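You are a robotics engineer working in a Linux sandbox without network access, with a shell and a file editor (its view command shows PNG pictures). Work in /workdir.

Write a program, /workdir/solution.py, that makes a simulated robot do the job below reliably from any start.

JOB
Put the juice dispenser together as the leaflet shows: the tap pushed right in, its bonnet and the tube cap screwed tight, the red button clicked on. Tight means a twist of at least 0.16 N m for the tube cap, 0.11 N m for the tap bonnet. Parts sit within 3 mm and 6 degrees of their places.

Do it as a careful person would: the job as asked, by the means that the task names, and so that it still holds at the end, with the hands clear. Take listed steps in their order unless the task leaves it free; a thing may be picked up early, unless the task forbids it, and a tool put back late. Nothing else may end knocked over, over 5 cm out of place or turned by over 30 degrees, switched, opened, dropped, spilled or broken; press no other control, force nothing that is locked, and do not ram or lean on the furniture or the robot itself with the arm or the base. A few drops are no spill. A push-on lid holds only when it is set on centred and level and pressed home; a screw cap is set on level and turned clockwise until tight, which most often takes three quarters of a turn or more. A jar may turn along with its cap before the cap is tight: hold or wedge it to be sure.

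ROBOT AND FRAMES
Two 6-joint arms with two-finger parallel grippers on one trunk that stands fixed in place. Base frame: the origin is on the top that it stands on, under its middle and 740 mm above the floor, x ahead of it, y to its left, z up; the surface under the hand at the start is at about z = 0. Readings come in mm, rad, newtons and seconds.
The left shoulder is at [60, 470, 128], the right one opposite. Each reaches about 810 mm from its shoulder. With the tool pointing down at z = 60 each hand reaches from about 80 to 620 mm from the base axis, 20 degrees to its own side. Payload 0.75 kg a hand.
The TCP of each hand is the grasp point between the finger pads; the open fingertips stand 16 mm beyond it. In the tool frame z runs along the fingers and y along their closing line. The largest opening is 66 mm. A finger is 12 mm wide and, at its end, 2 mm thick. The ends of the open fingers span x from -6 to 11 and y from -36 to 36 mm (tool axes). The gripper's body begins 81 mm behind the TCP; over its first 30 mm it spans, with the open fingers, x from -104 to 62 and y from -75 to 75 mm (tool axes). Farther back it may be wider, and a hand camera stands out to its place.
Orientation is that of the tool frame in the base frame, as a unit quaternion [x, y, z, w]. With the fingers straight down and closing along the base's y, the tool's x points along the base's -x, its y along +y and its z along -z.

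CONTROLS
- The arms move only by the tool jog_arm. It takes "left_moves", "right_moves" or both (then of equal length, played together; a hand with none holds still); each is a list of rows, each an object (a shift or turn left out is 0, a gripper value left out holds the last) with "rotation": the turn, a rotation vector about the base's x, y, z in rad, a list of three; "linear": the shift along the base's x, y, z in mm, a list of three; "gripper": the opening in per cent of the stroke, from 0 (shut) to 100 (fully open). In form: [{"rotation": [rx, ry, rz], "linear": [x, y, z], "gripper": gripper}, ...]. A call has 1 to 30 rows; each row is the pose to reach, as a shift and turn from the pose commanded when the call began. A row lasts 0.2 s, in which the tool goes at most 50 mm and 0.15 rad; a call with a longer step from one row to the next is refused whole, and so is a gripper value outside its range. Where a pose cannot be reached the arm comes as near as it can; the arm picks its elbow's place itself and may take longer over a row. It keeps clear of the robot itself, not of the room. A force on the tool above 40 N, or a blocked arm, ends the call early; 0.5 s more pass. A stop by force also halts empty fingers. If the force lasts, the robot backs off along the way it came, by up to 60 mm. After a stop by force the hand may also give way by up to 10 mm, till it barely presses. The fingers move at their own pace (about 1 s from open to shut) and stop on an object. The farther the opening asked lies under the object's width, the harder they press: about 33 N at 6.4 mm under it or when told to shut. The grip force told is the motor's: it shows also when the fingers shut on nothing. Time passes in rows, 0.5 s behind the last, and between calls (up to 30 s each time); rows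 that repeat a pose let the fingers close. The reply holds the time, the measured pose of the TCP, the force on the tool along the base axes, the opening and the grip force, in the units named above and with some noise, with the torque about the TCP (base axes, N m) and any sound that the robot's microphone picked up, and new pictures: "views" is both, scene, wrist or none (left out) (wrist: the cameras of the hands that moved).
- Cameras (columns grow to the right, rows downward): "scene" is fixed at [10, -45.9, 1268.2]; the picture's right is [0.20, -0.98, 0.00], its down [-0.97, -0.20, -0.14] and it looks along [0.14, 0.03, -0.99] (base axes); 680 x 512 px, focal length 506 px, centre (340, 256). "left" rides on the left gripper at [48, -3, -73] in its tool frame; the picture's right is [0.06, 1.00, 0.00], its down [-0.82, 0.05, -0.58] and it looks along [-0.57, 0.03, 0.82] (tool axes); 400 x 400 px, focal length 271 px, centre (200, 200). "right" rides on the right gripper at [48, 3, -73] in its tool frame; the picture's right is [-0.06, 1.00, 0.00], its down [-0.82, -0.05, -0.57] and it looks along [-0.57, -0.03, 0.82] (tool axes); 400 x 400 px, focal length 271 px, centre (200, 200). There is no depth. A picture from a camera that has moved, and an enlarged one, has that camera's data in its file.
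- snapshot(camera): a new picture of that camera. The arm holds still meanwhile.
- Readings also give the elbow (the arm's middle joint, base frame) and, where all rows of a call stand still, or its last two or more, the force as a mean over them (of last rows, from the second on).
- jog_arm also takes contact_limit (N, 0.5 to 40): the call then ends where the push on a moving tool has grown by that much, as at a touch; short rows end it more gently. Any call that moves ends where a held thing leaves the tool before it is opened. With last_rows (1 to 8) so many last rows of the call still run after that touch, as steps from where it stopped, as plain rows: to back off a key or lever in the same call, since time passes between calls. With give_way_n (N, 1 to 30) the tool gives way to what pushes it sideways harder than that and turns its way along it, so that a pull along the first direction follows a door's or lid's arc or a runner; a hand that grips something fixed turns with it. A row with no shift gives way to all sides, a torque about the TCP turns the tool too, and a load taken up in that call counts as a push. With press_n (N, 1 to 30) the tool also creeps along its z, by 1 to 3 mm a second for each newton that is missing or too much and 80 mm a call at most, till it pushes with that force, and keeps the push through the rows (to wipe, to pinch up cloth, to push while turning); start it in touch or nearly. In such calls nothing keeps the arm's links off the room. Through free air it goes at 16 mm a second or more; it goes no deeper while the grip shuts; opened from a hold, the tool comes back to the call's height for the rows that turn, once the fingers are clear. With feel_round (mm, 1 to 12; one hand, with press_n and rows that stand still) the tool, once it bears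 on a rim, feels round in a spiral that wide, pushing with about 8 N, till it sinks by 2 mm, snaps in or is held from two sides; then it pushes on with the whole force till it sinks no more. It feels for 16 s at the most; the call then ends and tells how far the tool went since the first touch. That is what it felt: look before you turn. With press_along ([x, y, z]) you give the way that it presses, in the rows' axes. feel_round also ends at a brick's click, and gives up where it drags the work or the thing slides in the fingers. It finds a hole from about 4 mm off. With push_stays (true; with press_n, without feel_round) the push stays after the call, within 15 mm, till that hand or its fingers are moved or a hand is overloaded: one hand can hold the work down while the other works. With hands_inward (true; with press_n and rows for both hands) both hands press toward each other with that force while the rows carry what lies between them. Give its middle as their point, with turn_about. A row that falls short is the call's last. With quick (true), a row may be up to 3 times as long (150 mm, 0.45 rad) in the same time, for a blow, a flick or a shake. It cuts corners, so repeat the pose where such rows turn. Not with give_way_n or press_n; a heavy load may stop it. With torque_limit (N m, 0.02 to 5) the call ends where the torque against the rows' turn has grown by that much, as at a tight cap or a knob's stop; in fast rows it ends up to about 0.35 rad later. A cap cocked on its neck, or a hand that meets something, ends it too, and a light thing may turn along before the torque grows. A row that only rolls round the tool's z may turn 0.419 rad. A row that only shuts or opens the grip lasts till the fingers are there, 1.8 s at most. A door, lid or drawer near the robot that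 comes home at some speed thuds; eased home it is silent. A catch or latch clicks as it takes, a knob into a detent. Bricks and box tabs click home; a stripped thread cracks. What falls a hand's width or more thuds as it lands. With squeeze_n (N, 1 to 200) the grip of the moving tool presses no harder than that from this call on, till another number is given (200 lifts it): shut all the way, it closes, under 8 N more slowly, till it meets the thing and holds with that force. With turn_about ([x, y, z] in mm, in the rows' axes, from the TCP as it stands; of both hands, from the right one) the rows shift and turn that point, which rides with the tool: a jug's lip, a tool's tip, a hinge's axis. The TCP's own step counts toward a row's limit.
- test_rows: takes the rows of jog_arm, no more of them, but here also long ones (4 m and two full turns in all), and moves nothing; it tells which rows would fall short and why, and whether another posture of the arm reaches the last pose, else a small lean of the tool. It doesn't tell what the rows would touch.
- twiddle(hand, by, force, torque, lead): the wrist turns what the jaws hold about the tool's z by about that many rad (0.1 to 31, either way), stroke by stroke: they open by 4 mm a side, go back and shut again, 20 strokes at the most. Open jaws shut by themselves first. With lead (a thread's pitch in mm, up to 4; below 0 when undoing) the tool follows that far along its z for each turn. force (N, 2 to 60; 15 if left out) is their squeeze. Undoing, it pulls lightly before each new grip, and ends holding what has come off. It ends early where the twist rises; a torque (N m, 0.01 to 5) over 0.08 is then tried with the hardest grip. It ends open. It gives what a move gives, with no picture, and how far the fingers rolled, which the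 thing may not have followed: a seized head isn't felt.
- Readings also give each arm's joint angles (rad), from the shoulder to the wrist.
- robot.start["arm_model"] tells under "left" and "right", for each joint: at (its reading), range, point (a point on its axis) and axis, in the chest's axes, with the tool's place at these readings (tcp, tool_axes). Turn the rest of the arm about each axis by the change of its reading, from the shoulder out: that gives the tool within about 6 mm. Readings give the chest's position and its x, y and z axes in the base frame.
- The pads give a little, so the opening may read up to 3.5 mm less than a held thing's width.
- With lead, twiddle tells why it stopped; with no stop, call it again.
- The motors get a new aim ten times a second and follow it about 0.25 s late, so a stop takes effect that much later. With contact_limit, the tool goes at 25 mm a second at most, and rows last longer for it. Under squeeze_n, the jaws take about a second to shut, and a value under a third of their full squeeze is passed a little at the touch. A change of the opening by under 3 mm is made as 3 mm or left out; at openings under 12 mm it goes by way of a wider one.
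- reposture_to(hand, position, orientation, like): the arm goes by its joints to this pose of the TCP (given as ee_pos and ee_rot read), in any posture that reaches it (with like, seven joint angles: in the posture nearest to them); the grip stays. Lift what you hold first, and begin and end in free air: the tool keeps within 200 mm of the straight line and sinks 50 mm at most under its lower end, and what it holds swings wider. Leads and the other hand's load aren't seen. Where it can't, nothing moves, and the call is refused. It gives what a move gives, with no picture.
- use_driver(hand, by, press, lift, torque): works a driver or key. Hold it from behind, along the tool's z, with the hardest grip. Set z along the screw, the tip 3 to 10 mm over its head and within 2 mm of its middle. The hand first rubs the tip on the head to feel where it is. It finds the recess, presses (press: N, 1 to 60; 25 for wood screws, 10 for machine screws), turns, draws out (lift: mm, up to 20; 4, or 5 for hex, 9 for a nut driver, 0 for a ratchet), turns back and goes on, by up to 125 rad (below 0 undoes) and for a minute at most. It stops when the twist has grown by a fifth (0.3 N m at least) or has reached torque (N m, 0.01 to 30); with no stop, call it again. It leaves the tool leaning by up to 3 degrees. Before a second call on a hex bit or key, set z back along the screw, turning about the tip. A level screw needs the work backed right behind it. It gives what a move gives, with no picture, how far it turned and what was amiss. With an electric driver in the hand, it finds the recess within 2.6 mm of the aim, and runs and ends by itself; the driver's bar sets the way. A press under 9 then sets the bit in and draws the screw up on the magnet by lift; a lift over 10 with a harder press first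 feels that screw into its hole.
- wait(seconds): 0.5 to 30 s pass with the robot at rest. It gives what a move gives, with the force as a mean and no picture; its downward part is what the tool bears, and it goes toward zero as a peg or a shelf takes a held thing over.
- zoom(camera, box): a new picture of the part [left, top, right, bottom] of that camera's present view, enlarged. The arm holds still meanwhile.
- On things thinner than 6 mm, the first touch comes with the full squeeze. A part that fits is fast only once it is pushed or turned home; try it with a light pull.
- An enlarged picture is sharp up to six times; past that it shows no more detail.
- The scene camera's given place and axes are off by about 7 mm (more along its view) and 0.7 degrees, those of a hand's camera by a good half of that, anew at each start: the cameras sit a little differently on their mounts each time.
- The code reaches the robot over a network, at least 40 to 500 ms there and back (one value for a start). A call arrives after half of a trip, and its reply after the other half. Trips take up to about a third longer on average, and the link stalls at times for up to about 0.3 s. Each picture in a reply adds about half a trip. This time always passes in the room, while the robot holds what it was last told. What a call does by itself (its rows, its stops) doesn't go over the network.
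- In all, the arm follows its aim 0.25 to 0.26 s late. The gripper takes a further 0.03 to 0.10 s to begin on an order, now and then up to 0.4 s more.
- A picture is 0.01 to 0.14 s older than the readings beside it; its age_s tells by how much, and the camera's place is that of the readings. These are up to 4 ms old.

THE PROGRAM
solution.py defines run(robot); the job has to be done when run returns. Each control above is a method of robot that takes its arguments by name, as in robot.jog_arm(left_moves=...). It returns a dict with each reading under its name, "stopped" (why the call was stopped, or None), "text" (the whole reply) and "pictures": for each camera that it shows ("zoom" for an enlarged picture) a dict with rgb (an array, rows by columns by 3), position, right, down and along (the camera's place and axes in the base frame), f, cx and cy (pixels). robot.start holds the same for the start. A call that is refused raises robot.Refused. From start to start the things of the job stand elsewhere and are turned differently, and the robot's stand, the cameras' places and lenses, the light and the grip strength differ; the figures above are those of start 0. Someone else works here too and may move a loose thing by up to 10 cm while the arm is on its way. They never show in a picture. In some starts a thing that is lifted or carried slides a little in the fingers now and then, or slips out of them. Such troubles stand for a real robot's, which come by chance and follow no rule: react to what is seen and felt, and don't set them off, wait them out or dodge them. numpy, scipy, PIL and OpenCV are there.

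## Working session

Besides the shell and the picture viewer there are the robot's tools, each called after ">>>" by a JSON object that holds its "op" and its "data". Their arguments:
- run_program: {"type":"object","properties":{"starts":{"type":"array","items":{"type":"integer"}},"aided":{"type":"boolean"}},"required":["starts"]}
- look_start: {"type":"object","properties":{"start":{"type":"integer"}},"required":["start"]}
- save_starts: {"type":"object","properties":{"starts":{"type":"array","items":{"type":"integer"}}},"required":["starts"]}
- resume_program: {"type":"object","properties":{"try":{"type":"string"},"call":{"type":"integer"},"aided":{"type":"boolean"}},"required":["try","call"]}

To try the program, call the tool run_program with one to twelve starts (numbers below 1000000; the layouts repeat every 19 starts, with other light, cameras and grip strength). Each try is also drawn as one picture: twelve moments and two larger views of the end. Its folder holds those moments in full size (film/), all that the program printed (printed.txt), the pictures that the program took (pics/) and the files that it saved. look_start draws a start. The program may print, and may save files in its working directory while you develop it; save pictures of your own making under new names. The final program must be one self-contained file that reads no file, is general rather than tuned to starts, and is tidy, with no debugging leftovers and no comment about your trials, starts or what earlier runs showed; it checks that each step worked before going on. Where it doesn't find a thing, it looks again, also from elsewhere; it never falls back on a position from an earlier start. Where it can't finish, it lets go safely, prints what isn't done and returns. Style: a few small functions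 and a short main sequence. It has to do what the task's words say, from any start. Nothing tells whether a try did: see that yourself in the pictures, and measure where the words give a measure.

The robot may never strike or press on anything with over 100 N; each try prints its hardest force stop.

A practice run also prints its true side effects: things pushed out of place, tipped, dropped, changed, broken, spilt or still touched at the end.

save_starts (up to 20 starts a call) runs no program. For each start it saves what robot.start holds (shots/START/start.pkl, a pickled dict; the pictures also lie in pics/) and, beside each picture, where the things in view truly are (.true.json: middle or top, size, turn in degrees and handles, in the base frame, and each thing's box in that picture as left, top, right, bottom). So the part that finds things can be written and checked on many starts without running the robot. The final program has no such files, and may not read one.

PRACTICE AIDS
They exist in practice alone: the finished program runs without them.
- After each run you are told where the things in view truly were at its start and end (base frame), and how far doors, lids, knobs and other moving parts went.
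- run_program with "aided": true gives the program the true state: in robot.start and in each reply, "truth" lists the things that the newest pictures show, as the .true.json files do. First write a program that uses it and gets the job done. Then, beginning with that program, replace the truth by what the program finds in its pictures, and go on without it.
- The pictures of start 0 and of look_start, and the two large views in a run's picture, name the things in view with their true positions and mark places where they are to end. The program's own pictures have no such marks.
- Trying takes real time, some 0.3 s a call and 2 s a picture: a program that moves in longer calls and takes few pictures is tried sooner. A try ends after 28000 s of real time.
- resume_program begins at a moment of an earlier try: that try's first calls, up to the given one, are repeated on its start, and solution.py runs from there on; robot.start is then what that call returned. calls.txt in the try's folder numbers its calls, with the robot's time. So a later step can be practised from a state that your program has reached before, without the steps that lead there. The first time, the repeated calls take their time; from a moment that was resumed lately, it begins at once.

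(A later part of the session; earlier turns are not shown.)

```bash
cd /workdir; cat src/c_vision.py
```

```text
# ---------------------------------------------------------------- pictures

# Where a picture was taken from: the arm's side, its joints, and the camera's pose in the tool frame.
Stance = namedtuple('Stance', 'side q mount')


class View:
    """A picture from a hand's camera."""

    def __init__(self, picture, arm):
        self.rgb, self.f = picture['rgb'], picture['f']
        self.centre = np.array([picture['cx'], picture['cy']]) - 0.5
        self.size = np.array(self.rgb.shape[1::-1])
        self.image = cv2.GaussianBlur(16 * np.sqrt(self.rgb.astype(np.float32) + 8), (0, 0), 0.7)
        u, _, v = np.linalg.svd(np.c_[picture['right'], picture['down'], picture['along']])
        camera = shift(*picture['position'])
        camera[:3, :3] = u @ v
        self.stance = Stance(arm.side, arm.q, inv(arm.reading) @ camera)
        self.mask = np.zeros(self.rgb.shape[:2], np.uint8)
        self.blockers, self.maps, self.table = [], None, None

    def pixels(self, points):
        return self.centre + self.f * points[..., :2] / np.maximum(points[..., 2:], 1)

    def rays(self, pixels):
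        return np.concatenate([(pixels - self.centre) / self.f, np.ones_like(pixels[..., :1])], -1)

    def cover(self, points):
        """Masks the convex body with these corners, given in the camera's frame."""
        corners = np.clip(self.pixels(points), -1e4, 1e4).astype(np.int32)
        cv2.fillConvexPoly(self.mask, cv2.convexHull(corners), 1)

    def shows(self, points):
        """Which points, in the camera's frame, are in the picture and behind nothing known."""
        uv = self.pixels(points)
        ok = (points[:, Z] > 10) & (uv > 2).all(1) & (uv < self.size - 3).all(1)
        ok[ok] = self.mask[uv[ok, 1].astype(int), uv[ok, 0].astype(int)] == 0
        for model, pose in self.blockers:
            into = inv(pose)
            ok[ok] = ~hidden(model, into[:3, 3], apply(into, points[ok]), 0.3)
        return ok

    def project(self, model, pose, spacing=4):
        """A model's edge points that show: in its own frame, in the camera's and in the picture, with their normals."""
        own, ways, dark = outline(model, inv(pose)[:3, 3], spacing * max(norm(pose[:3, 3]), 60) / self.f)
        points = apply(pose, own)
        uv, ok = self.pixels(points), self.shows(points)
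        along = self.pixels(points + 0.1 * ways @ pose[:3, :3].T) - uv
        normals = along[:, ::-1] * (-1, 1) / (norm(along, axis=1, keepdims=True) + 1e-12)
        return own[ok], points[ok], uv[ok], normals[ok], dark[ok]

    def sample(self, uv):
        uv = uv.astype(np.float32)
        return cv2.remap(self.image, uv[..., 0], uv[..., 1], cv2.INTER_LINEAR, borderMode=cv2.BORDER_REPLICATE)

    def nearest_edges(self, uv, normals, dark, reach):
        """For each point the offset to the likeliest edge along its normal, and a weight."""
        steps = np.arange(-reach - 1, reach + 1.01, 0.5)
        across = uv[:, None] + steps[:, None] * normals[:, None]
        along = normals[:, None, ::-1] * (1, -1)
        profile = np.mean([self.sample(across + k * along) for k in (-1.5, 0, 1.5)], axis=0)
        rise = profile[:, 2:] - profile[:, :-2]
        slope = norm(rise, axis=2) * ~(dark[:, None] & (rise.sum(2) < 0))
        before, here, after = slope[:, :-2], slope[:, 1:-1], slope[:, 2:]
        merit = ((here >= before) & (here > after)) * here / (here + 12) * np.exp(-1.4 * (steps[2:-2] / reach) ** 2)
        best = np.arange(len(uv)), merit.argmax(1)
        a, b, c = before[best], here[best], after[best]
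        offset = steps[2:-2][best[1]] + 0.5 * np.clip(0.5 * (a - c) / np.minimum(a - 2 * b + c, -1e-6), -0.5, 0.5)
        return offset, (merit[best] > 0) * b * b / (b * b + 36)


def edge_maps(image, blur):
    """How clearly each pixel lies on an edge whose normal has one of eight directions."""
    gx, gy = cv2.Sobel(image, cv2.CV_32F, 1, 0) / 8, cv2.Sobel(image, cv2.CV_32F, 0, 1) / 8
    xx, xy, yy = (gx * gx).sum(2), (gx * gy).sum(2), (gy * gy).sum(2)
    maps = []
    for a in circle(16)[:8]:
        energy = np.float32(np.cos(a) ** 2 * xx + np.sin(2 * a) * xy + np.sin(a) ** 2 * yy)
        clear = (energy / (xx + yy + 1e-3)) ** 4 * energy / (energy + 50)
        maps.append(cv2.GaussianBlur(cv2.dilate(clear, np.ones((3, 3))), (0, 0), blur))
    return maps


def direction_bins(normals):
    return np.round(np.arctan2(normals[:, 1], normals[:, 0]) * 8 / PI).astype(int) % 8


def peaks(scores, count, spacing):
    scores = scores.copy()
    for _ in range(count):
        v, u = np.unravel_index(scores.argmax(), scores.shape)
        yield u, v, scores[v, u]
        scores[max(0, v - spacing):v + spacing + 1, max(0, u - spacing):u + spacing + 1] = -np.inf


def likely_shifts(view, model, pose, radius):
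    """The picture shifts within the radius at which the model's outline matches best."""
    _, _, uv, normals, _ = view.project(model, pose, 6)
    if view.maps is None:
        view.maps = [np.where(view.mask, 0.15, m) for m in edge_maps(view.image, 1.5)]
    maps = [np.pad(m, radius, constant_values=0.15) for m in view.maps]
    scores = np.zeros((2 * radius + 1, 2 * radius + 1))
    for (u, v), k in zip(np.round(uv).astype(int), direction_bins(normals)):
        scores += maps[k][v:v + 2 * radius + 1, u:u + 2 * radius + 1]
    return [np.array([u, v]) - radius for u, v, _ in peaks(scores, 3, 4)]


SIZE_ERROR = 0.2


class Fit:
    """A model's pose in the camera's frame, refined on the picture's edges from an uncertain guess."""

    def __init__(self, view, model, guess, covariance, reach, jump=None):
        self.pose, self.score, self.count, self.settled = guess, 0.0, 0, False
        prior = inv(covariance)
        for radius in [r for r in (12, 9, 7, 5, 4, 3) if r <= reach] + [2.5, 2, 1.5]:
            own, points, uv, normals, dark = view.project(model, self.pose)
            if len(uv) < 10:
                return
            slope = np.c_[normals, -(normals * points[:, :2]).sum(1) / points[:, Z]] * view.f / points[:, Z:]
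            slope = slope @ self.pose[:3, :3]
            jacobian = np.c_[slope, np.cross(own, slope)]
            if jump is None:
                offset, weight = view.nearest_edges(uv, normals, dark, radius)
            else:
                offset, weight, jump = normals @ jump, np.full(len(uv), 0.03), None
            misfit = offset * (weight[0] != 0.03)
            depth = np.r_[own.mean(0) - inv(self.pose)[:3, 3], 0, 0, 0] * SIZE_ERROR / norm(own.std(0))
            for _ in range(4):
                weighted = jacobian.T * (weight / (1 + (misfit / (0.4 * radius)) ** 2) ** 2)
                damped = np.linalg.solve(np.eye(6) + weighted @ jacobian @ np.outer(depth, depth), weighted)
                information, pull = damped @ jacobian, damped @ offset
                step = np.linalg.solve(information + prior, pull - prior @ to_vector(inv(guess) @ self.pose))
                misfit = offset - jacobian @ step
            self.pose = self.pose @ to_pose(step)
        self.information, self.pull = information, pull - information @ step
        self.count, self.score = len(uv), float(np.mean(weight * np.exp(-misfit ** 2)))
        error = to_vector(inv(guess) @ self.pose)
        self.surprise = float(np.sqrt(error @ prior @ error))


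def best_fit(view, model, guess, covariance):
    """Fits the model, searching as widely as the covariance of the guess calls for."""
    spread = guess[:3, :3] @ covariance[:3, :3] @ guess[:3, :3].T
    radius = int(3 * np.sqrt(spread[X, X] + spread[Y, Y]) * view.f / max(guess[Z, 3], 50))
    fits = [Fit(view, model, guess, covariance, radius)]
    if radius > 5:
        fits += [Fit(view, model, guess, covariance, radius / 3 + 3, jump)
                 for jump in likely_shifts(view, model, guess, min(radius, 90))]
    return max(fits, key=lambda fit: fit.score and fit.score * np.exp(-0.008 * fit.surprise ** 2))


# ---------------------------------------------------------------- searching a picture

TABLE = np.array([(-60, -600), (700, 600)])


def table_grid(corners, step):
    """Points of the table top between two corners, in rows of rising y."""
    x, y = np.meshgrid(*(np.arange(low, high, step) for low, high in np.transpose(corners)))
    return np.stack([x, y, 0 * x], -1)


def colour_maps(image, table):
    """How clearly each pixel has each colour, judged against the colour of the table."""
    r, g, b = np.moveaxis(2 * np.log(image / table), -1, 0)
    grey = np.minimum(2 * (b - r) - 0.14, 0.7 - (b - r))
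    cues = {'blue': b - r - 0.6, 'red': r - g - 0.35, 'dark': np.minimum(-g - 0.45, 0.6 - np.abs(b - r)),
            'grey': np.minimum(grey, g + 0.55), 'pale': np.minimum(grey, g + 0.2), 'wood': np.minimum(2 * (r - b) - 0.18, g + 0.4)}
    return {name: np.clip(0.5 + 4 * cue, 0, 1) for name, cue in cues.items()}


def tint(view, name, pose):
    """How well the colours fit a thing at this pose in the camera's frame."""
    return np.mean([colour_maps(view.sample(view.pixels(apply(pose, at))[None]), view.table)[colour].mean()
                    for colour, at in LOOKS[name][1].items()])


class Overhead:
    """A view redrawn from straight above, in layers for the heights at which a thing's edges lie."""
    CELL, STOREY, BORDER = 2.0, 8.0, 130

    def __init__(self, view, camera):
        self.view, self.camera, self.layers = view, camera, {}
        spots = table_grid(TABLE, 20).reshape(-1, 3)
        spots = spots[view.shows(apply(inv(camera), spots)) & (norm(spots - camera[:3, 3], axis=1) < 1.8 * camera[Z, 3])]
        view.table = np.median(view.sample(view.pixels(apply(inv(camera), spots))[None])[0], axis=0)
        self.middle = spots.mean(0)
        self.ground = table_grid([spots.min(0)[:2] - 20, spots.max(0)[:2] + 20], self.CELL)

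    def layer(self, storey):
        if storey not in self.layers:
            uv = self.view.pixels(apply(inv(self.camera), self.ground + (0, 0, storey * self.STOREY))).astype(np.float32)
            image, seen = self.view.sample(uv), cv2.remap(1 - self.view.mask, uv, None, cv2.INTER_NEAREST)
            maps = {**dict(enumerate(edge_maps(image, 1.0))), **colour_maps(image, self.view.table)}
            self.layers[storey] = {key: np.pad(np.uint8(255 * plane * seen), self.BORDER) for key, plane in maps.items()}
        return self.layers[storey]

    def gather(self, keys, points):
        """For each spot of the table the mean of the named maps at these offsets from it."""
        rows, columns = self.ground.shape[:2]
        storeys = np.round(points[:, Z] / self.STOREY).astype(int)
        slant = (self.camera[:2, 3] - self.middle[:2]) / self.camera[Z, 3]
        cells = np.round((points[:, :2] + np.outer(storeys * self.STOREY - points[:, Z], slant)) / self.CELL).astype(int)
        total = np.zeros((rows, columns), np.uint16)
        for key, storey, (u, v) in zip(keys, storeys, cells + self.BORDER):
            total += self.layer(storey)[key][v:v + rows, u:u + columns]
        return total / np.float32(255 * len(points))

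    def candidates(self, name):
        """The likeliest poses of a thing, each after its score."""
        poses, colours = LOOKS[name]
        best, which = np.zeros(self.ground.shape[:2], np.float32), np.zeros(self.ground.shape[:2], int)
        for k, pose in enumerate(poses):
            eye = apply(inv(shift(*self.middle) @ pose), self.camera[:3, 3])
            points, ways, _ = outline(MODELS[name], eye, 3 + EXTENT[name] / 12)
            points, ways = apply(pose, points), ways @ pose[:3, :3].T
            level = np.abs(ways[:, Z]) < 0.9
            scores = self.gather(direction_bins(ways[level, 1::-1] * (1, -1)), points[level])
            scores *= 0.3 + sum(self.gather([colour] * len(at), apply(pose, at)) for colour, at in colours.items()) / len(colours)
            which[scores > best], best = k, np.maximum(best, scores)
        return [(score, shift(*self.ground[v, u]) @ poses[which[v, u]]) for u, v, score in peaks(best, 4, 8)]


# ---------------------------------------------------------------- calibration

def spread(sideways, up, tilt, yaw):
    """Covariance of a pose in its own frame."""
    return np.diag(np.square([sideways, sideways, up, tilt, tilt, yaw]))


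def on_table(pose, sideways, yaw):
    """Covariance of the pose of a thing that rests on the table, whichever side is up."""
    carry = adjoint(inv(pose) @ shift(*pose[:3, 3]))
    return carry @ spread(sideways, 0.4, 0.004, yaw) @ carry.T


class Survey:
    """Least squares over all sightings for joint offsets, camera mounts and resting things.

    The unknowns are six joint offsets and six mount errors for each arm,
    and six more for each place at which a thing has rested.
    """
    SIGMA = np.array(2 * ([0.02, 0.02, 0.02, 0.06, 0.05, 0.01] + [4] * 3 + [0.007] * 3))
    CAMERA_NOISE, MODEL_NOISE = spread(0.5, 0.5, 0.002, 0.002), spread(0.2, 0.5, 0.004, 0.003)

    def __init__(self):
        self.errors, self.covariance = np.zeros(24), np.diag(self.SIGMA ** 2)
        self.places, self.priors, self.sightings = [], [], []

    def offsets(self, side):
        return self.errors[6 - 6 * side:][:6]

    def mount(self, stance):
        return stance.mount @ to_pose(self.errors[12 - 6 * stance.side:][:6])

    def camera(self, stance):
        """The camera's pose, and how it moves with the calibration errors."""
        side, first, jacobian = stance.side, 6 - 6 * stance.side, np.zeros((6, 24))
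        frames = chain(side, stance.q + self.offsets(side))
        pose = frames[-1] @ self.mount(stance)
        for j, axis in enumerate(AXES):
            jacobian[:, first + j] = adjoint(inv(pose) @ frames[j])[:, 3 + axis] * (-side if axis == Z else 1)
        jacobian[:, first + 6:first + 12] = np.eye(6)
        return pose, jacobian

    def add_place(self, pose, covariance):
        self.places.append(pose)
        self.priors.append((pose, inv(covariance)))
        self.covariance = np.pad(self.covariance, (0, 6))
        self.covariance[-6:, -6:] = covariance
        return len(self.places) - 1

    def linearise(self, stance, pose):
        """A pose as the camera should see it, how that moves with the errors and the pose, and the noise left over."""
        camera, jacobian = self.camera(stance)
        pose = inv(camera) @ pose
        carry = adjoint(inv(pose))
        return pose, np.c_[-carry @ jacobian, np.eye(6)], carry @ self.CAMERA_NOISE @ carry.T + self.MODEL_NOISE

    def predict(self, stance, place):
        """A place as the camera should see it, with its covariance."""
        pose, jacobian, noise = self.linearise(stance, self.places[place])
        unknowns = np.r_[0:24, 24 + 6 * place:30 + 6 * place]
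        return pose, jacobian @ self.covariance[np.ix_(unknowns, unknowns)] @ jacobian.T + noise

    def preview(self, stance, pose):
        """The same for a pose that is taken to be exact."""
        pose, jacobian, noise = self.linearise(stance, pose)
        return pose, jacobian[:, :24] @ self.covariance[:24, :24] @ jacobian[:, :24].T + noise

    def solve(self):
        for _ in range(2):
            size = len(self.covariance)
            normal, pull = np.zeros((size, size)), np.zeros(size)
            normal[:24, :24], pull[:24] = np.diag(self.SIGMA ** -2), -self.errors / self.SIGMA ** 2
            for k, (pose, weight) in enumerate(self.priors):
                own = slice(24 + 6 * k, 30 + 6 * k)
                normal[own, own], pull[own] = weight, -weight @ to_vector(inv(pose) @ self.places[k])
            for stance, place, fit in self.sightings:
                pose, jacobian, noise = self.linearise(stance, self.places[place])
                unknowns = np.r_[0:24, 24 + 6 * place:30 + 6 * place]
                damp = inv(np.eye(6) + fit.information @ noise)
                weight, error = damp @ fit.information, to_vector(inv(pose) @ fit.pose)
                trust = 1 / (1 + error @ weight @ error / 15) if fit.settled else 1
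                normal[np.ix_(unknowns, unknowns)] += trust * jacobian.T @ weight @ jacobian
                pull[unknowns] += trust * jacobian.T @ (weight @ error + damp @ fit.pull)
                fit.settled = True
            self.covariance = inv(normal)
            step = self.covariance @ pull
            self.errors += step[:24]
            self.places = [pose @ to_pose(d) for pose, d in zip(self.places, step[24:].reshape(-1, 6))]
```

```bash
cd /workdir; cat src/d_robot.py
```

```text
# ---------------------------------------------------------------- the arms

FULL_GAP = 66.0
# Cross-sections of a finger: z, lowest x, highest x, inner and outer face beyond the half gap.
FINGER = np.array([(16, -3, 9, 0, 2), (8, -6, 12, 0.5, 5), (0, -8, 14, 1, 8), (-10, -12, 16, 2, 11), (-20, -15, 19, 2.5, 15),
                   (-30, -19, 23, 3, 20), (-40, -23, 27, 4, 25), (-52, -28, 35, 5, 28), (-62, -28, 33, 6, 28),
                   (-72, -20, 25, 6, 28)])
# Spheres (x, y, z, radius) that stand for the gripper's body and its cameras.
GRIPPER = np.array([(x, y, z, 10) for x in (-10, 14) for y in range(-68, 69, 17) for z in (-88, -98)]
                   + [(35, 0, -90, 8), (53, 0, -90, 17), (-50, 0, -128, 15), (-8, 0, -122, 36), (-8, 0, -160, 38), (0, 0, -200, 42)]
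                   + [(x, y, z, 19) for x, z in ((-97, -119), (-80, -124)) for y in (-12, 12)], float)
COARSE = np.r_[0:8 * len(FINGER):7, -len(GRIPPER) - 14:0]
# The room around its own base that an arm keeps out of.
ARM_BASE = [Tube(116, -128, -44), Tube(55, -128, 50)]
# Errors that are not steered against, in free air and where the work itself guides the tool.
PLAY, GUIDED = np.repeat([0.1, 0.008], 3), np.repeat([1, 0.025], 3)
# How far each joint trails its command: by friction, and by more friction and sag for each mm of the hand's lever.
FRICTION = np.radians([0.08, 0.05, 0.08, 0.23, 0.25, 0.12])
LOADED_FRICTION = np.radians([0, 0.00145, 0.0011, 0, 0, 0])
SAG = np.radians([0, 0.0023, 0.0017, 0.0046, 0.002, 0])


def lags(side, q):
    """The sag of each joint, and half the dead band that friction leaves between its command and its reading."""
    frames = chain(side, q)
    hand = (frames[4] + frames[6])[..., :3, 3] / 2
    levers = np.stack([np.cross(frames[j][..., :3, axis], hand - frames[j][..., :3, 3])[..., Z] * (-side if axis == Z else 1)
                       for j, axis in enumerate(AXES)], -1)
    return SAG * levers, FRICTION + LOADED_FRICTION * np.abs(levers)


def finger_corners(gap, side, grow=0.0):
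    """Corners of one finger in the tool frame, four for each cross-section."""
    return np.array([[(x, side * (gap / 2 + y), z + grow) for x in (x0 - grow, x1 + grow) for y in (y0 - grow, y1 + grow)]
                     for z, x0, x1, y0, y1 in FINGER])


class Arm:
    """One arm. Its methods take true poses and make up for calibration errors and joint friction."""

    def __init__(self, cell, name, side):
        self.cell, self.name, self.side = cell, name, side
        self.held, self.grip, self.way_out, self.balked = None, None, UP, []
        self.read(cell.robot.start)
        self.bias = np.zeros(3)
        self.command = self.aim(self.q)
        self.lens = View(cell.robot.start['pictures'][name], self)

    def read(self, reply):
        self.reading = shift(*reply[self.name + '_ee_pos'])
        self.reading[:3, :3] = Rotation.from_quat(reply[self.name + '_ee_rot']).as_matrix()
        self.gap, self.force = reply[self.name + '_finger_gap'], np.array(reply[self.name + '_contact_force'])
        self.moment = np.array(reply[self.name + '_moment'])
        exact, told = joints_for(self.side, self.reading), np.delete(reply[self.name + '_joint angles'], 2)
        self.q = exact if np.abs(exact - told).max() < 0.5 else told

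    def aim(self, q, ways=0):
        """The command that brings the readings to this posture, with the joints turning in these directions."""
        sag, band = lags(self.side, q)
        return shift(*self.bias) @ chain(self.side, q + sag + ways * band)[-1]

    @property
    def joints(self):
        return self.q + self.cell.survey.offsets(self.side)

    @property
    def pose(self):
        return chain(self.side, self.joints)[-1]

    @property
    def load(self):
        return self.held and (self.held, self.grip)

    @property
    def point(self):
        """The working point in the tool frame: the origin of what is held, else the TCP."""
        return shift(*self.grip[:3, 3]) if self.held else np.eye(4)

    @property
    def other(self):
        return next(arm for arm in self.cell.arms if arm is not self)

    def spheres(self, q, gap):
        """Centres and radii of spheres that fill the arm, for one posture or many."""
        frames = chain(self.side, q)
        fingers = np.concatenate([finger_corners(gap, side).reshape(-1, 3) for side in (-1, 1)])
        shoulder, elbow, wrist = (frames[j][..., None, :3, 3] for j in (1, 2, 4))
        share = np.linspace(0, 1, 7)[:, None]
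        centres = [apply(frames[-1], np.r_[fingers, GRIPPER[:, :3]]),
                   elbow + share * (wrist - elbow), elbow + 0.55 * share * (shoulder - elbow)]
        return np.concatenate(centres, -2), np.r_[np.zeros(len(fingers)), GRIPPER[:, 3], [38] * 7, [48] * 7]

    def room_beside(self, q, other_q):
        """The room between this arm and the other one, less the margin that the robot insists on."""
        (own, radii), (others, sizes) = self.spheres(q, FULL_GAP), self.other.spheres(other_q, self.other.gap)
        gaps = norm(own[..., COARSE, None, :] - others[..., None, COARSE, :], axis=-1) - radii[COARSE, None] - sizes[COARSE]
        return gaps.min((-1, -2)) - 15

    def rows(self, poses):
        base = self.command
        return [{'linear': (pose[:3, 3] - base[:3, 3]).tolist(), 'rotation': to_vector(pose @ inv(base))[3:].tolist()}
                for pose in poses]

    def jog(self, poses, gap=None):
        """Commands poses as the motors read them; tells whether they were all within reach."""
        poses = [step for a, b in zip([self.command, *poses], poses) for step in between(a, b, 45, 0.14)]
        for first in range(0, len(poses), 30):
            batch = poses[first:first + 30]
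            rows = self.rows(batch)
            if gap is not None:
                rows[0]['gripper'] = float(np.clip(100 * gap / FULL_GAP, 0, 100))
            reply = self.cell.call('jog_arm', **{self.name + '_moves': rows})
            if reply.get('stopped') or 'out of reach' in reply['text']:
                self.command = self.aim(self.q)
                if reply.get('stopped'):
                    raise Trouble(reply['stopped'])
                return False
            self.command = batch[-1]
        return True

    def follow(self, path, pace=35, gap=None):
        """Goes through postures in free air, and learns from how far it ends beside the last one."""
        anchor, ways, poses = self.q, np.zeros(6), []
        for goal in np.array(path) - self.cell.survey.offsets(self.side):
            goal = np.where(np.abs(goal - anchor) > 0.0008, goal, anchor)
            ways = np.where(goal != anchor, np.sign(goal - anchor), ways)
            probe = chain(self.side, np.linspace(anchor, goal, 9))[-1]
            length, angle = np.max([apart(a, b) for a, b in zip(probe, probe[1:])], axis=0) * 8
            count = int(max(length / pace, angle / min(0.1, pace / 150))) + 1
            poses += list(self.aim(np.linspace(anchor, goal, count + 1)[1:], ways))
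            anchor = goal
        if self.jog(poses + poses[-1:], gap):
            self.bias += np.clip(0.5 * (chain(self.side, anchor)[-1] - self.reading)[:3, 3], -3, 3)

    def glide(self, goal, pace=12):
        """Moves the tool on a straight line through free air."""
        path = joints_for(self.side, np.array(between(self.pose, goal, pace, 0.08)))
        if np.isnan(path).any() or np.abs(np.diff(np.r_[[self.joints], path], axis=0)).max() > 1:
            raise Trouble(f'the {self.name} arm cannot go straight to its goal')
        self.follow(path, 1.3 * pace)

    def error(self, goal):
        """The shift and the turn, about the base's axes, that would take the tool's working point to the goal."""
        return np.r_[((goal - self.pose) @ self.point)[:3, 3], to_vector(goal @ inv(self.pose))[3:]]

    def corrected(self, motion):
        """The command with its working point shifted and turned."""
        return nudged(self.command @ self.point, motion) @ inv(self.point)

    def settle(self, goal, tolerance=(0.6, 0.6, 1.5)):
        """Creeps up to a pose, till it is within the tolerances along the base's axes."""
        tolerance = np.r_[tolerance, [0.015] * 3]
        for attempt in range(12):
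            error = self.error(goal)
            if (np.abs(error) < tolerance * (1 + attempt / 10)).all():
                break
            if not self.jog([self.corrected(0.8 * (error - error.clip(-PLAY, PLAY)))]):
                break

    def steer(self, goal, way, step, play=PLAY):
        """Advances the command by a step along the way, and toward the line through the goal."""
        error = self.error(goal)
        error[:3] -= error[:3] @ way * way
        return self.jog([self.corrected(0.7 * (error - error.clip(-play, play)) + np.r_[step * way, 0, 0, 0])])

    def slide(self, goal, way):
        """Advances the command by as much as the goal lies ahead, which presses only lightly on what is in the way."""
        ahead = self.error(goal)[:3] @ way
        for _ in range(int(np.ceil(ahead / 4))):
            self.steer(goal, way, ahead / np.ceil(ahead / 4))

    def push(self, goal, way, force, beyond, play=GUIDED):
        """Presses on along the line through the goal till the force is met, something snaps or the goal is well passed."""
        for _ in range(60):
            missing, strain = force + self.force @ way, apart(self.command, self.reading)[0]
            if missing < 0 or strain > 55 or self.error(goal)[:3] @ way < -beyond or self.cell.snapped:
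                break
            if not self.steer(goal, way, np.clip(0.4 * missing, 2.5, 6), play):
                break

    def bear(self, last, goal, force=None):
        """Takes what is gripped from one pose to the next, pressing along the tool if a force is given."""
        error, axis = self.error(last).reshape(2, 3), goal[:3, Z]
        deeper = error[0] @ axis
        error = 0.5 * (error - np.outer(error @ axis, axis))
        if force:
            error[0] += axis * np.clip(min(0.2 * (force + self.force @ axis), deeper + 9), -2, 2)
        self.jog([self.corrected(error.ravel()) @ inv(last) @ goal] * 3)

    def twist(self, readings=1):
        """The torque against turning clockwise, as a mean of so many readings."""
        moments = [self.moment]
        while len(moments) < readings:
            self.cell.call('wait', seconds=0.5)
            moments.append(self.moment)
        return -np.mean(moments, axis=0) @ self.pose[:3, Z]

    def relax(self):
        """Takes the strain off the joints without moving."""
        self.jog(between(self.command, self.aim(self.q), 6, 0.03))

    def set_gap(self, gap):
        self.jog([self.command], gap)


# ---------------------------------------------------------------- the workplace

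# What may have become of a grip: how far the thing has slid, how much it has moved besides, and how unlikely that is.
SLIDES = (0, 0.05, 0), (0, 1, 0.03), (3, 2, 0.07), (8, 2, 0.09), (13, 2, 0.1), (18, 2, 0.11)


class Thing:
    """A thing with its pose, its place in the survey, and the thing that it sits in."""

    def __init__(self, name):
        self.name, self.model, self.handle = name, MODELS[name], HANDLES.get(name)
        self.round = name in HANDLES and len(self.handle.turns) > 2
        self.pose = self.place = self.base = None


class Cell:
    """The robot, what it knows about the things, and ways to look and to move among them."""

    def __init__(self, robot):
        self.robot, self.survey = robot, Survey()
        self.things = {name: Thing(name) for name in MODELS}
        self.things['pole'].pose = self.things['clutter'].pose = np.eye(4)
        self.arms = self.left, self.right = Arm(self, 'left', 1), Arm(self, 'right', -1)
        self.random, self.snapped, self.focus = np.random.default_rng(0), False, None

    def call(self, control, **arguments):
        try:
            reply = getattr(self.robot, control)(**arguments)
        except self.robot.Refused as refusal:
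            raise Trouble(f'refused: {refusal}') from None
        for arm in self.arms:
            if arm.name + '_ee_pos' in reply:
                arm.read(reply)
            if arm.held:
                arm.held.pose = arm.pose @ arm.grip
        self.snapped = 'snap' in reply['text'].partition('heard')[2]
        return reply

    def put(self, thing, pose):
        """Notes a thing's new pose; what sits in it goes along."""
        if thing.round:
            pose = pose @ turn(Z, -heading(pose))
        for other in self.things.values():
            if other.base is thing and thing.pose is not None:
                self.put(other, pose @ inv(thing.pose) @ other.pose)
        thing.pose = pose

    def expect(self, thing, pose, covariance):
        """Notes that a thing now rests about there."""
        self.put(thing, pose)
        thing.place = self.survey.add_place(pose, covariance)

    def hand_view(self, arm, point=None, zoom=1):
        """A new picture from the hand with the fingers masked, which may be enlarged about a point."""
        lens, mount = arm.lens, self.survey.mount(arm.lens.stance)
        if zoom == 1:
            view = arm.lens = View(self.call('snapshot', camera=arm.name)['pictures'][arm.name], arm)
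        else:
            half = lens.size / 2 / zoom
            middle = np.clip(lens.pixels(apply(inv(arm.pose @ mount), point)), half, lens.size - half)
            box = np.r_[middle - half, middle + half].astype(int).tolist()
            view = View(self.call('zoom', camera=arm.name, box=box)['pictures']['zoom'], arm)
        for side in -1, 1:
            corners = apply(inv(mount), finger_corners(arm.gap, side, 1.2))
            for a, b in zip(corners[:8], corners[1:]):
                view.cover(np.r_[a, b])
        return view

    def known(self, but=()):
        return [thing for thing in self.things.values() if thing.pose is not None and thing not in but]

    def in_view(self, view, thing, pose):
        """The share of a thing that the view would show at this pose; notes in the view what stands in the way."""
        into = inv(self.survey.camera(view.stance)[0])
        view.blockers = [(other.model, into @ other.pose) for other in self.known(but=[thing, self.things['clutter']])]
        return view.shows(apply(into @ pose, SURFACE[thing.name])).mean()

    def match(self, view, thing, guess, covariance):
        self.in_view(view, thing, np.eye(4))
        return best_fit(view, thing.model, guess, covariance)

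    def sight(self, view, thing, least=0.4):
        """Measures a resting thing in a view; tells whether it was there."""
        fit = self.match(view, thing, *self.survey.predict(view.stance, thing.place))
        if fit.score < least * CLARITY.get(thing.name, 1) or fit.surprise > 6:
            return False
        self.survey.sightings.append((view.stance, thing.place, fit))
        self.survey.solve()
        self.put(thing, self.survey.camera(view.stance)[0] @ fit.pose)
        return True

    def sight_held(self, view, arm, least=0.35):
        """Measures how the held thing sits in the fingers, where it may have slid down; tells whether it was there."""
        mount, carry = self.survey.mount(view.stance), adjoint(inv(arm.grip) @ shift(z=10))
        play = carry @ np.diag(np.square([1, 0.7, 1, 0.008, 0.05, 0.015])) @ carry.T
        down = -arm.pose[Z, :3] * (1, 0, 1)
        fits = {self.match(view, arm.held, inv(mount) @ shift(*slid * down) @ arm.grip, play * size ** 2): doubt
                for slid, size, doubt in SLIDES}
        fit = max(fits, key=lambda fit: fit.score - fits[fit] * CLARITY.get(arm.held.name, 1))
        if fit.score < least * CLARITY.get(arm.held.name, 1):
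            return False
        arm.grip = mount @ fit.pose
        arm.held.pose = arm.pose @ arm.grip
        return True

    def clearance(self, arm, q, gap=None, but=(), load=None, padding=0):
        """The least distance from the arm, padded but for the fingers, and from a load (thing, grip) to everything else."""
        gap = arm.gap if gap is None else gap
        centres, radii = arm.spheres(q, gap)
        radii = radii + padding * (radii > 0)
        room = np.min(centres[..., Z] - radii + 15 * (radii == 0), axis=-1)
        for places, spare in (centres, 10), (arm.spheres(q - self.survey.offsets(arm.side), gap)[0], 0):
            room = np.minimum(room, np.min((distance(ARM_BASE, shift(*SHOULDER[arm.side]), places) - radii)[..., :-14], -1) + spare)
        if load:
            points = apply(load[1], SURFACE[load[0].name])
            centres = np.concatenate([centres, apply(chain(arm.side, q)[-1], points)], -2)
            radii, but = np.r_[radii, np.zeros(len(points))], [*but, load[0]]
            room = np.minimum(room, np.min(centres[..., -len(points):, Z], axis=-1))
        for thing in self.known(but):
            near = norm(centres[..., :2] - thing.pose[:2, 3], axis=-1) - radii < EXTENT[thing.name] + 40
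            if near.any():
                gaps = np.full(near.shape, 40.0)
                gaps[near] = distance(thing.model, thing.pose, centres[near]) - np.broadcast_to(radii, near.shape)[near]
                room = np.minimum(room, gaps.min(-1))
        return np.minimum(room, arm.room_beside(q, arm.other.joints))

    def waypoints(self, arm, ends):
        """Random postures: above and behind the two ends, between them, and drawn back toward the shoulder."""
        exits = np.repeat(chain(arm.side, ends)[-1], 30, axis=0)
        ways = UP + self.random.normal(0, 0.4, (60, 3)) - self.random.uniform(0, 1, (60, 1)) * exits[:, :3, Z]
        exits[:, :3, 3] += ways * self.random.uniform(15, 90, (60, 1))
        share, back, fold, scatter = self.random.uniform((-0.4, -0.1, -0.5, 0), (1.4, 1, 0.9, 0.8), (400, 4)).T
        nodes = ends[0] + share.clip(0, 1)[:, None] * (ends[1] - ends[0]) + self.random.normal(size=(400, 6)) * scatter[:, None] ** 3
        nodes[:, [1, 2, 4]] += np.c_[-back, fold, back - fold] * np.sqrt(scatter)[:, None]
        exits = joints_for(arm.side, exits)
        return np.r_[[REST], exits[slack(exits) > 0], nodes.clip(LOWEST, HIGHEST)]

    def route(self, arm, goal, gap, margin):
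        """The shortest chain of postures to the goal that keeps the margin, if a random roadmap holds one."""
        ends, load = np.array([arm.joints, goal]), arm.load
        tips, rooms = chain(arm.side, ends)[-1][:, :3, 3], self.clearance(arm, ends, gap, load=load) - 2

        def clear(q):
            needed = rooms + margin / 90 * norm(chain(arm.side, q)[-1][:, None, :3, 3] - tips, axis=2)
            return self.clearance(arm, q, gap, load=load) > np.minimum(needed.min(1), margin)

        def passable(a, b):
            return clear(np.linspace(a, b, int(np.abs(b - a).max() / 0.04) + 2)).all()

        if passable(*ends):
            return [goal]
        nodes = self.waypoints(arm, ends)
        nodes = np.r_[ends, nodes[clear(nodes)][:180]]
        costs, tested = norm((nodes[:, None] - nodes) * (1, 1, 1, 0.7, 0.7, 0.3), axis=2) ** 2 + 0.05, set()
        for _ in range(150):
            before, way = dijkstra(costs, indices=1, return_predecessors=True)[1], [0]
            while way[-1] != 1 and before[0] >= 0:
                way.append(before[way[-1]])
            edges = list(zip(way, way[1:]))
            for a, b in set(edges) - tested:
                tested |= {(a, b), (b, a)}
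                if not passable(nodes[a], nodes[b]):
                    costs[a, b] = costs[b, a] = np.inf
            if all(np.isfinite(costs[edge]) for edge in edges):
                path = []
                while len(way) > 1:
                    way = way[next(k for k in range(len(way) - 1, 0, -1) if k == 1 or passable(nodes[way[0]], nodes[way[k]])):]
                    path.append(nodes[way[0]])
                return path

    def travel(self, arm, goal, gap=None):
        """Takes the arm to a posture, or to a pose, through free air."""
        q = goal if goal.ndim == 1 else joints_for(arm.side, goal)
        if slack(q) < -0.1:
            raise Trouble(f'the {arm.name} arm cannot reach its goal')
        path = next(filter(None, (self.route(arm, q, max(arm.gap, gap or 0), margin) for margin in (22, 16, 12, 8))), None)
        if not path:
            raise Trouble(f'the {arm.name} arm finds no free way')
        arm.way_out = UP
        arm.follow(path, 25 if arm.held else 35, gap=gap)
```

```bash
cd /workdir; cat src/e_looking.py src/f_handling.py
```

```text
# ---------------------------------------------------------------- finding things

REST = np.array([0, -0.2, 0.9, 0, 1.9, 0])
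# Postures from which a hand overlooks its half of the table.
STATIONS = np.array([(waist, -0.45, 1.49, 0, 2.08, 0) for waist in (0.15, 0.8, 1.45)]
                    + [(waist, 0.21, 0.98, 0, 1.95, 0) for waist in (1.15, 0.75, 0.35)])
HAND_CAMERA = np.array([48, 0, -73.0])
# The parts that their own hand sees badly, with the point on them that the other hand looks at.
WATCHED = {'tank': 70 * UP, 'tap': np.array([0, 53, 7])}
FREE_SIGHT = np.array([-np.sin(0.36), 0, np.cos(0.36)])


def station_views(cell):
    views = []
    for arm in cell.arms:
        for q in STATIONS:
            if cell.clearance(arm, q, FULL_GAP) > 25:
                cell.travel(arm, q, FULL_GAP)
                views.append(cell.hand_view(arm))
        cell.travel(arm, REST)
    return views


def viewpoints(cell, arm, point, distances, count, room):
    """Free postures, as unlike each other as may be, in which the hand's camera sees the point ahead of the fingers."""
    spin, lean, roll = cell.random.uniform((-PI, 0, -PI), (PI, 1.2, PI), (4000, 3)).T
    poses = turn(Z, spin) @ turn(Y, lean) @ turn(Z, roll) @ turn(Y, PI)
    sight = HAND_CAMERA + cell.random.uniform(*distances, (len(poses), 1)) * FREE_SIGHT
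    poses[:, :3, 3] = point - np.einsum('nij,nj->ni', poses[:, :3, :3], sight)
    q, eyes = joints_for(arm.side, poses), (poses @ shift(*HAND_CAMERA))[:, :3, 3]
    ok = (poses[:, Z, :3] @ FREE_SIGHT < (-0.55 if arm.other.held else -0.7)) & (slack(q) > 0.05) & (np.abs(q[:, 3]) < 1.3)
    for thing in cell.known(but=[cell.things['clutter']]):
        if distance(thing.model, thing.pose, point) > 8:
            ok &= ~hidden(thing.model, apply(inv(thing.pose), point), apply(inv(thing.pose), eyes))
    for centre, radius in zip(*arm.other.spheres(arm.other.joints, arm.other.gap)):
        share = np.clip((eyes - point) @ (centre - point) / norm(eyes - point, axis=1) ** 2, 0, 1)
        ok &= norm(point + share[:, None] * (eyes - point) - centre, axis=1) > radius + 30 * share
    if ok.any():
        ok[ok] = cell.clearance(arm, q[ok], FULL_GAP) > room
    q, traits = q[ok], np.c_[q * (2, 2, 2, 1.5, 1.5, 0.6), eyes * 4 / distances[0]][ok]
    chosen = list(norm(q - arm.joints, axis=1).argsort()[:1])
    while 0 < len(chosen) < min(count, len(q)):
        chosen.append(norm(traits[:, None] - traits[chosen], axis=2).min(1).argmax())
    return list(q[chosen])


def views_of(cell, arm, point, distances, count, room=25, zoom=1):
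    """Takes pictures of a point from several sides, one after the other."""
    postures = viewpoints(cell, arm, point, distances, count, room)
    while postures:
        cell.travel(arm, postures.pop(int(norm(np.array(postures) - arm.joints, axis=1).argmin())), FULL_GAP)
        yield cell.hand_view(arm, point, zoom)


def inspect(cell, arm, things):
    """Measures things from three sides around the last of them; tells whether that one showed."""
    small, seen = EXTENT[things[-1].name] < 60, 0
    points = apply(things[-1].pose, SURFACE[things[-1].name])
    top = np.r_[points.mean(0)[:2], points[:, Z].max() + 1]
    if things[-1] is arm.other.held:
        top = apply(things[-1].pose, WATCHED[things[-1].name])
    for view in views_of(cell, arm, top, (190, 310 if arm.other.held else 250), 3, zoom=2 if small and np.ptp(points[:, Z]) < 60 else 1):
        seen += [cell.sight(view, thing) for thing in things][-1]
    for thing in things:
        cell.put(thing, cell.survey.places[thing.place])
    return seen >= 2


def nearest_arm(cell, thing):
    return min(cell.arms, key=lambda arm: norm(thing.pose[:3, 3] - SHOULDER[arm.side]))


def overlaps(cell, thing, pose):
    """Whether a thing at this pose would stand inside another one."""
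    points = apply(pose, SURFACE[thing.name])
    return any(np.mean(distance(other.model, other.pose, points) < 1) > 0.15
               for other in cell.known(but=[thing, cell.things['clutter']]) if not other.base)


def support(cell, views, thing, pose):
    """How strongly the views agree that the thing is at this pose, and the sightings that speak for it."""
    merits, sightings = [], []
    for view in views:
        if cell.in_view(view, thing, pose) > 0.5:
            guess, doubt = cell.survey.preview(view.stance, pose)
            fit = cell.match(view, thing, guess, doubt + on_table(pose, 2, 0.05))
            merits.append(min(fit.score / CLARITY.get(thing.name, 1), 1) * (0.3 + tint(view, thing.name, fit.pose)))
            if merits[-1] > 0.3:
                sightings.append((view.stance, fit))
    weights = 0.7 ** np.arange(len(merits))
    return np.dot(sorted(merits, reverse=True), weights) / (0.4 + weights.sum()), sightings


def search(cell, views, things):
    """Looks for things anywhere on the table; returns those that it does not find."""
    hints = {thing: [] for thing in things}
    for view in views:
        view.blockers = []
        overhead = Overhead(view, cell.survey.camera(view.stance)[0])
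        for thing in things:
            thing.pose = None
            hints[thing] += overhead.candidates(thing.name)
    for thing in things:
        poses = []
        for _, pose in sorted(hints[thing], key=lambda hint: -hint[0]):
            if len(poses) < 6 and not overlaps(cell, thing, pose) and all(np.dot(apart(pose, p), (1, 40)) > 14 for p in poses):
                poses.append(pose)
        merit, sightings, pose = max(((*support(cell, views, thing, pose), pose) for pose in poses),
                                     key=lambda found: found[0], default=(0, [], None))
        if merit > 0.3:
            cell.expect(thing, pose, on_table(pose, 30, 0.2))
            cell.survey.sightings += [(stance, thing.place, fit) for stance, fit in sightings]
            cell.survey.solve()
            thing.pose = cell.survey.places[thing.place]
    return [thing for thing in things if thing.pose is None]


def find(cell, thing):
    """Looks for a thing that is not where it was, first around there and then all over the table."""
    thing.base, views, before = None, [], thing.pose
    if before is not None:
        arm = nearest_arm(cell, thing)
        views = list(views_of(cell, arm, before[:3, 3] * (1, 1, 0), (300, 400), 4))
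        cell.travel(arm, REST)
    for _ in range(3):
        if views and not search(cell, views, [thing]):
            thing.pose, pose = before, thing.pose
            return cell.put(thing, pose)
        thing.pose = before
        views += station_views(cell)
    raise Trouble(f'the {thing.name} is nowhere to be seen')


def calibrate(cell, arm):
    """Measures the stand, and the clearest things around it, from very different postures."""
    things, seen = cell.things, 0
    for view in views_of(cell, arm, apply(things['stand'].pose, np.array([0, -20, 100])), (260, 380), 6, 39):
        seen += cell.sight(view, things['stand'])
        for thing in (things[name] for name in ('block', 'grid', 'cap', 'lid')):
            if thing.pose is not None and cell.in_view(view, thing, thing.pose) > 0.8:
                cell.sight(view, thing, 0.55)
    cell.travel(arm, REST)
    if seen < 3:
        raise Trouble(f'the {arm.name} hand does not see the stand')


def look_around(cell):
    """Finds the stand and the parts, and calibrates both arms."""
    things = cell.things
    for arm in cell.arms:
        arm.follow([np.r_[arm.joints[0], REST[1:]], REST], gap=FULL_GAP)
    views = station_views(cell)
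    for name in 'stand', 'leaflet':
        search(cell, views, [things[name]])
    if things['stand'].pose is None:
        find(cell, things['stand'])
    for arm in cell.arms:
        calibrate(cell, arm)
    missing = search(cell, views, [things[name] for name in list(LOOKS)[2:]])
    for point in table_grid([(150, -300), (500, 301)], 300).reshape(-1, 3):
        if missing:
            arm = cell.left if point[Y] > 0 else cell.right
            views += views_of(cell, arm, point, (300, 380), 2)
            cell.travel(arm, REST)
            missing = search(cell, views, missing)
    if missing:
        raise Trouble('not found: ' + ', '.join(thing.name for thing in missing))
    things['clutter'].pose = None
    cell.expect(things['plunger'], things['holder'].pose @ shift(35, -21, 10), spread(3, 0.5, 0.02, 0.01))
    things['plunger'].base = things['holder']


# ---------------------------------------------------------------- picking up and putting down

LIFT = np.array([30 * UP, 60 * UP])
# A way to carry a thing: its effort, the arm, the tool's pose on the thing, and the thing's turn at the goal.
Plan = namedtuple('Plan', 'cost arm grasp spin')


def opening(thing, extra):
    return min(FULL_GAP, max(thing.handle.width + extra, 16))


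def effort(cell, arm, poses, offsets, gap, but=(), load=None):
    """How awkward it is to be at each pose and at these offsets from it; infinite where it cannot be."""
    q = joints_for(arm.side, np.stack([poses] + [shift(*offset) @ poses for offset in offsets], 1))
    free = slack(q).min(1)
    free[np.abs(q - q[:, :1]).max((1, 2)) > 1] = -1
    cost, ok = np.full(len(poses), np.inf), free > 0
    if ok.any():
        room = cell.clearance(arm, q[ok], gap, but, load, 5).min(1)
        cost[ok] = (np.where(room > 0, np.interp(room, (0, 6, 15), (4, 0.7, 0)), np.inf)
                    + 4 * np.maximum(0.35 - free[ok], 0) + 0.1 * np.abs(q[ok, 0, 5]))
    return cost + sum(3 * (norm(q[:, 0] - posture, axis=1) < 0.5) for posture in arm.balked)


def best_turn(cell, arm, thing, pose, grasps, offsets, gap):
    """For each grasp the least effort with the thing at this pose, and the turn of the thing that gives it."""
    spins = thing.handle.turns
    cost = effort(cell, arm, ((pose @ spins)[None] @ grasps[:, None]).reshape(-1, 4, 4), offsets, gap, [thing])
    cost = cost.reshape(len(grasps), -1)
    return cost.min(1), spins[cost.argmin(1)]


def plan_carry(cell, arm, thing, start, goal, offsets):
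    """How the arm best takes the thing from one pose to another."""
    grasps, extra = thing.handle.grasps, 22
    if apart(start, goal)[0] < 20:
        start, extra = shift(*(goal - start)[:3, 3]) @ start, 2
    take, firsts = best_turn(cell, arm, thing, start, grasps, LIFT, opening(thing, extra))
    bring, lasts = best_turn(cell, arm, thing, goal, grasps, offsets, opening(thing, 4))
    lean, slant = (np.arccos((-(start @ grasps)[:, Z, :3] @ way).clip(-1, 1)) for way in (UP, FREE_SIGHT))
    cost = take + bring + 2 * lean + slant + 0.01 * np.abs(grasps[:, X, 3])
    k = cost.argmin()
    return Plan(cost[k], arm, firsts[k] @ grasps[k], lasts[k] @ inv(firsts[k]))


def best_carry(cell, thing, start, goal, offsets, arms=None):
    return min((plan_carry(cell, arm, thing, start, goal, offsets) for arm in arms or cell.arms), key=lambda plan: plan.cost)


def spot(cell, arm, thing):
    """Measures a resting thing from where the hand is, allowing for its having shifted."""
    cell.focus = thing
    cell.expect(thing, thing.pose, on_table(thing.pose, 6, 0.12))
    if not cell.sight(cell.hand_view(arm), thing):
        raise Trouble(f'the {thing.name} is not where it was')


def check_hold(cell, view, arm):
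    if arm.gap < arm.held.handle.width - 6 or not cell.sight_held(view, arm):
        raise Trouble(f'the {arm.held.name} is not properly in the hand')


def pick(cell, arm, thing, grasp):
    """Closes in on the thing by sight, grips it and lifts it."""
    cramped = cell.clearance(arm, joints_for(arm.side, thing.pose @ grasp), opening(thing, 22), [thing]) < 0
    cell.travel(arm, shift(z=60) @ thing.pose @ grasp, opening(thing, 10 if cramped else 22))
    for height in 25, 0:
        spot(cell, arm, thing)
        arm.glide(shift(z=height + 5) @ thing.pose @ grasp)
        arm.settle(shift(z=height) @ thing.pose @ grasp, (1.5, 1.5, 6) if height else (0.8, 0.8, 1.2))
    if apart(arm.pose, thing.pose @ grasp)[0] > 4:
        arm.balked.append(arm.joints)
        raise Trouble(f'the {arm.name} hand does not get down to the {thing.name}')
    grip = inv(arm.pose) @ thing.pose
    arm.set_gap(0)
    arm.held, arm.grip, thing.base = thing, grip, None
    arm.glide(shift(z=40) @ arm.pose)
    check_hold(cell, cell.hand_view(arm), arm)


def release(cell, arm, height, centred=None):
    """Opens the fingers a little and draws them off, first returning to a pose in which they are centred if one is given."""
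    thing = arm.held
    arm.relax()
    arm.held = None
    arm.set_gap(opening(thing, 10))
    cell.expect(thing, thing.pose, spread(2, 1.5, 0.02, 0.03))
    if centred is not None:
        arm.settle(centred, (2, 2, 1))
    arm.glide(shift(*height * arm.way_out) @ arm.pose, 8)


def put_down(cell, arm, pose):
    """Sets the held thing on the table."""
    thing = arm.held
    cell.travel(arm, shift(z=35) @ pose @ inv(arm.grip))
    check_hold(cell, cell.hand_view(arm), arm)
    tool = pose @ inv(arm.grip)
    arm.glide(shift(z=8) @ tool, 6)
    arm.slide(shift(z=1) @ tool, -UP)
    arm.push(tool, -UP, arm.force[Z] + 4, 5)
    release(cell, arm, 50)
    cell.put(thing, pose)
    spot(cell, arm, thing)
    cell.travel(arm, REST)


def free_poses(cell, thing, remoteness, keep_off=()):
    """Poses in which the thing could rest on the table, at spots that are well clear and not remote."""
    spots = table_grid([(80, -400), (500, 401)], 20).reshape(-1, 3)
    obstacles = [(other.model, other.pose) for other in cell.known(but=[thing])] + list(keep_off)
    obstacles += [(ARM_BASE, shift(*shoulder)) for shoulder in SHOULDER.values()]
    room = np.min([distance(model, pose, spots + 5 * UP) for model, pose in obstacles], axis=0) - EXTENT[thing.name]
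    cost = np.where(room > 35, remoteness(spots) - np.minimum(room, 90), np.inf)
    lying = LOOKS[thing.name][0] if thing.name in LOOKS else turns(1)
    lying = lying[lying[:, Z, :3] @ thing.pose[Z, :3] > min(0.5, (lying[:, Z, :3] @ thing.pose[Z, :3]).max() - 0.01)]
    for _ in range(6):
        if np.isfinite(cost.min()):
            spot = spots[cost.argmin()]
            cost[norm(spots - spot, axis=1) < 45] = np.inf
            yield from shift(*spot) @ lying[::max(1, len(lying) // 9)]


def move(cell, thing, choices):
    """Takes a thing to the best of several places on the table, each given after the effort that it will cause later."""
    for thing.handle in [HANDLES[thing.name]] + TAP_ENDS * (thing.name == 'tap'):
        least, best = np.inf, None
        for later, pose in sorted(choices, key=lambda choice: choice[0]):
            if later + 1 < least:
                plan = best_carry(cell, thing, thing.pose, pose, LIFT)
                if plan.cost + later < least:
                    least, best, goal = plan.cost + later, plan, pose @ plan.spin
        if best:
            pick(cell, best.arm, thing, best.grasp)
            return put_down(cell, best.arm, goal)
    raise Trouble(f'no arm can move the {thing.name} as needed')


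def move_aside(cell, thing, keep_off):
    """Takes a loose thing to a free spot nearby that is clear of the given bodies."""
    poses = free_poses(cell, thing, lambda spots: norm(spots - thing.pose[:3, 3], axis=1), keep_off)
    move(cell, thing, [(apart(pose, thing.pose)[0] / 150, pose) for pose in poses])


def lay_by(cell, arm):
    """Sets the held thing on a free spot in front of the arm."""
    thing, handy = arm.held, np.array([260, 240 * arm.side, 0])
    poses = np.array([pose @ spin for pose in free_poses(cell, thing, lambda spots: norm(spots - handy, axis=1))
                      for spin in thing.handle.turns])
    put_down(cell, arm, poses[effort(cell, arm, poses @ inv(arm.grip), LIFT, opening(thing, 10), [thing]).argmin()])


def fetch(cell, thing, goal, offsets, arms):
    """Picks the thing up with the arm that brings it to the goal best, after laying it within that arm's reach."""
    for _ in range(3):
        thing.handle = HANDLES[thing.name]
        plan = best_carry(cell, thing, thing.pose, goal, offsets, arms)
        if np.isfinite(plan.cost):
            pick(cell, plan.arm, thing, plan.grasp)
            return plan
        poses = free_poses(cell, thing, lambda spots: np.hypot(spots[:, X] - 140, np.abs(spots[:, Y]) + 300))
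        move(cell, thing, [(best_carry(cell, thing, pose, goal, offsets, arms).cost, pose) for pose in poses])
    raise Trouble(f'no arm can bring the {thing.name} to its place')
```

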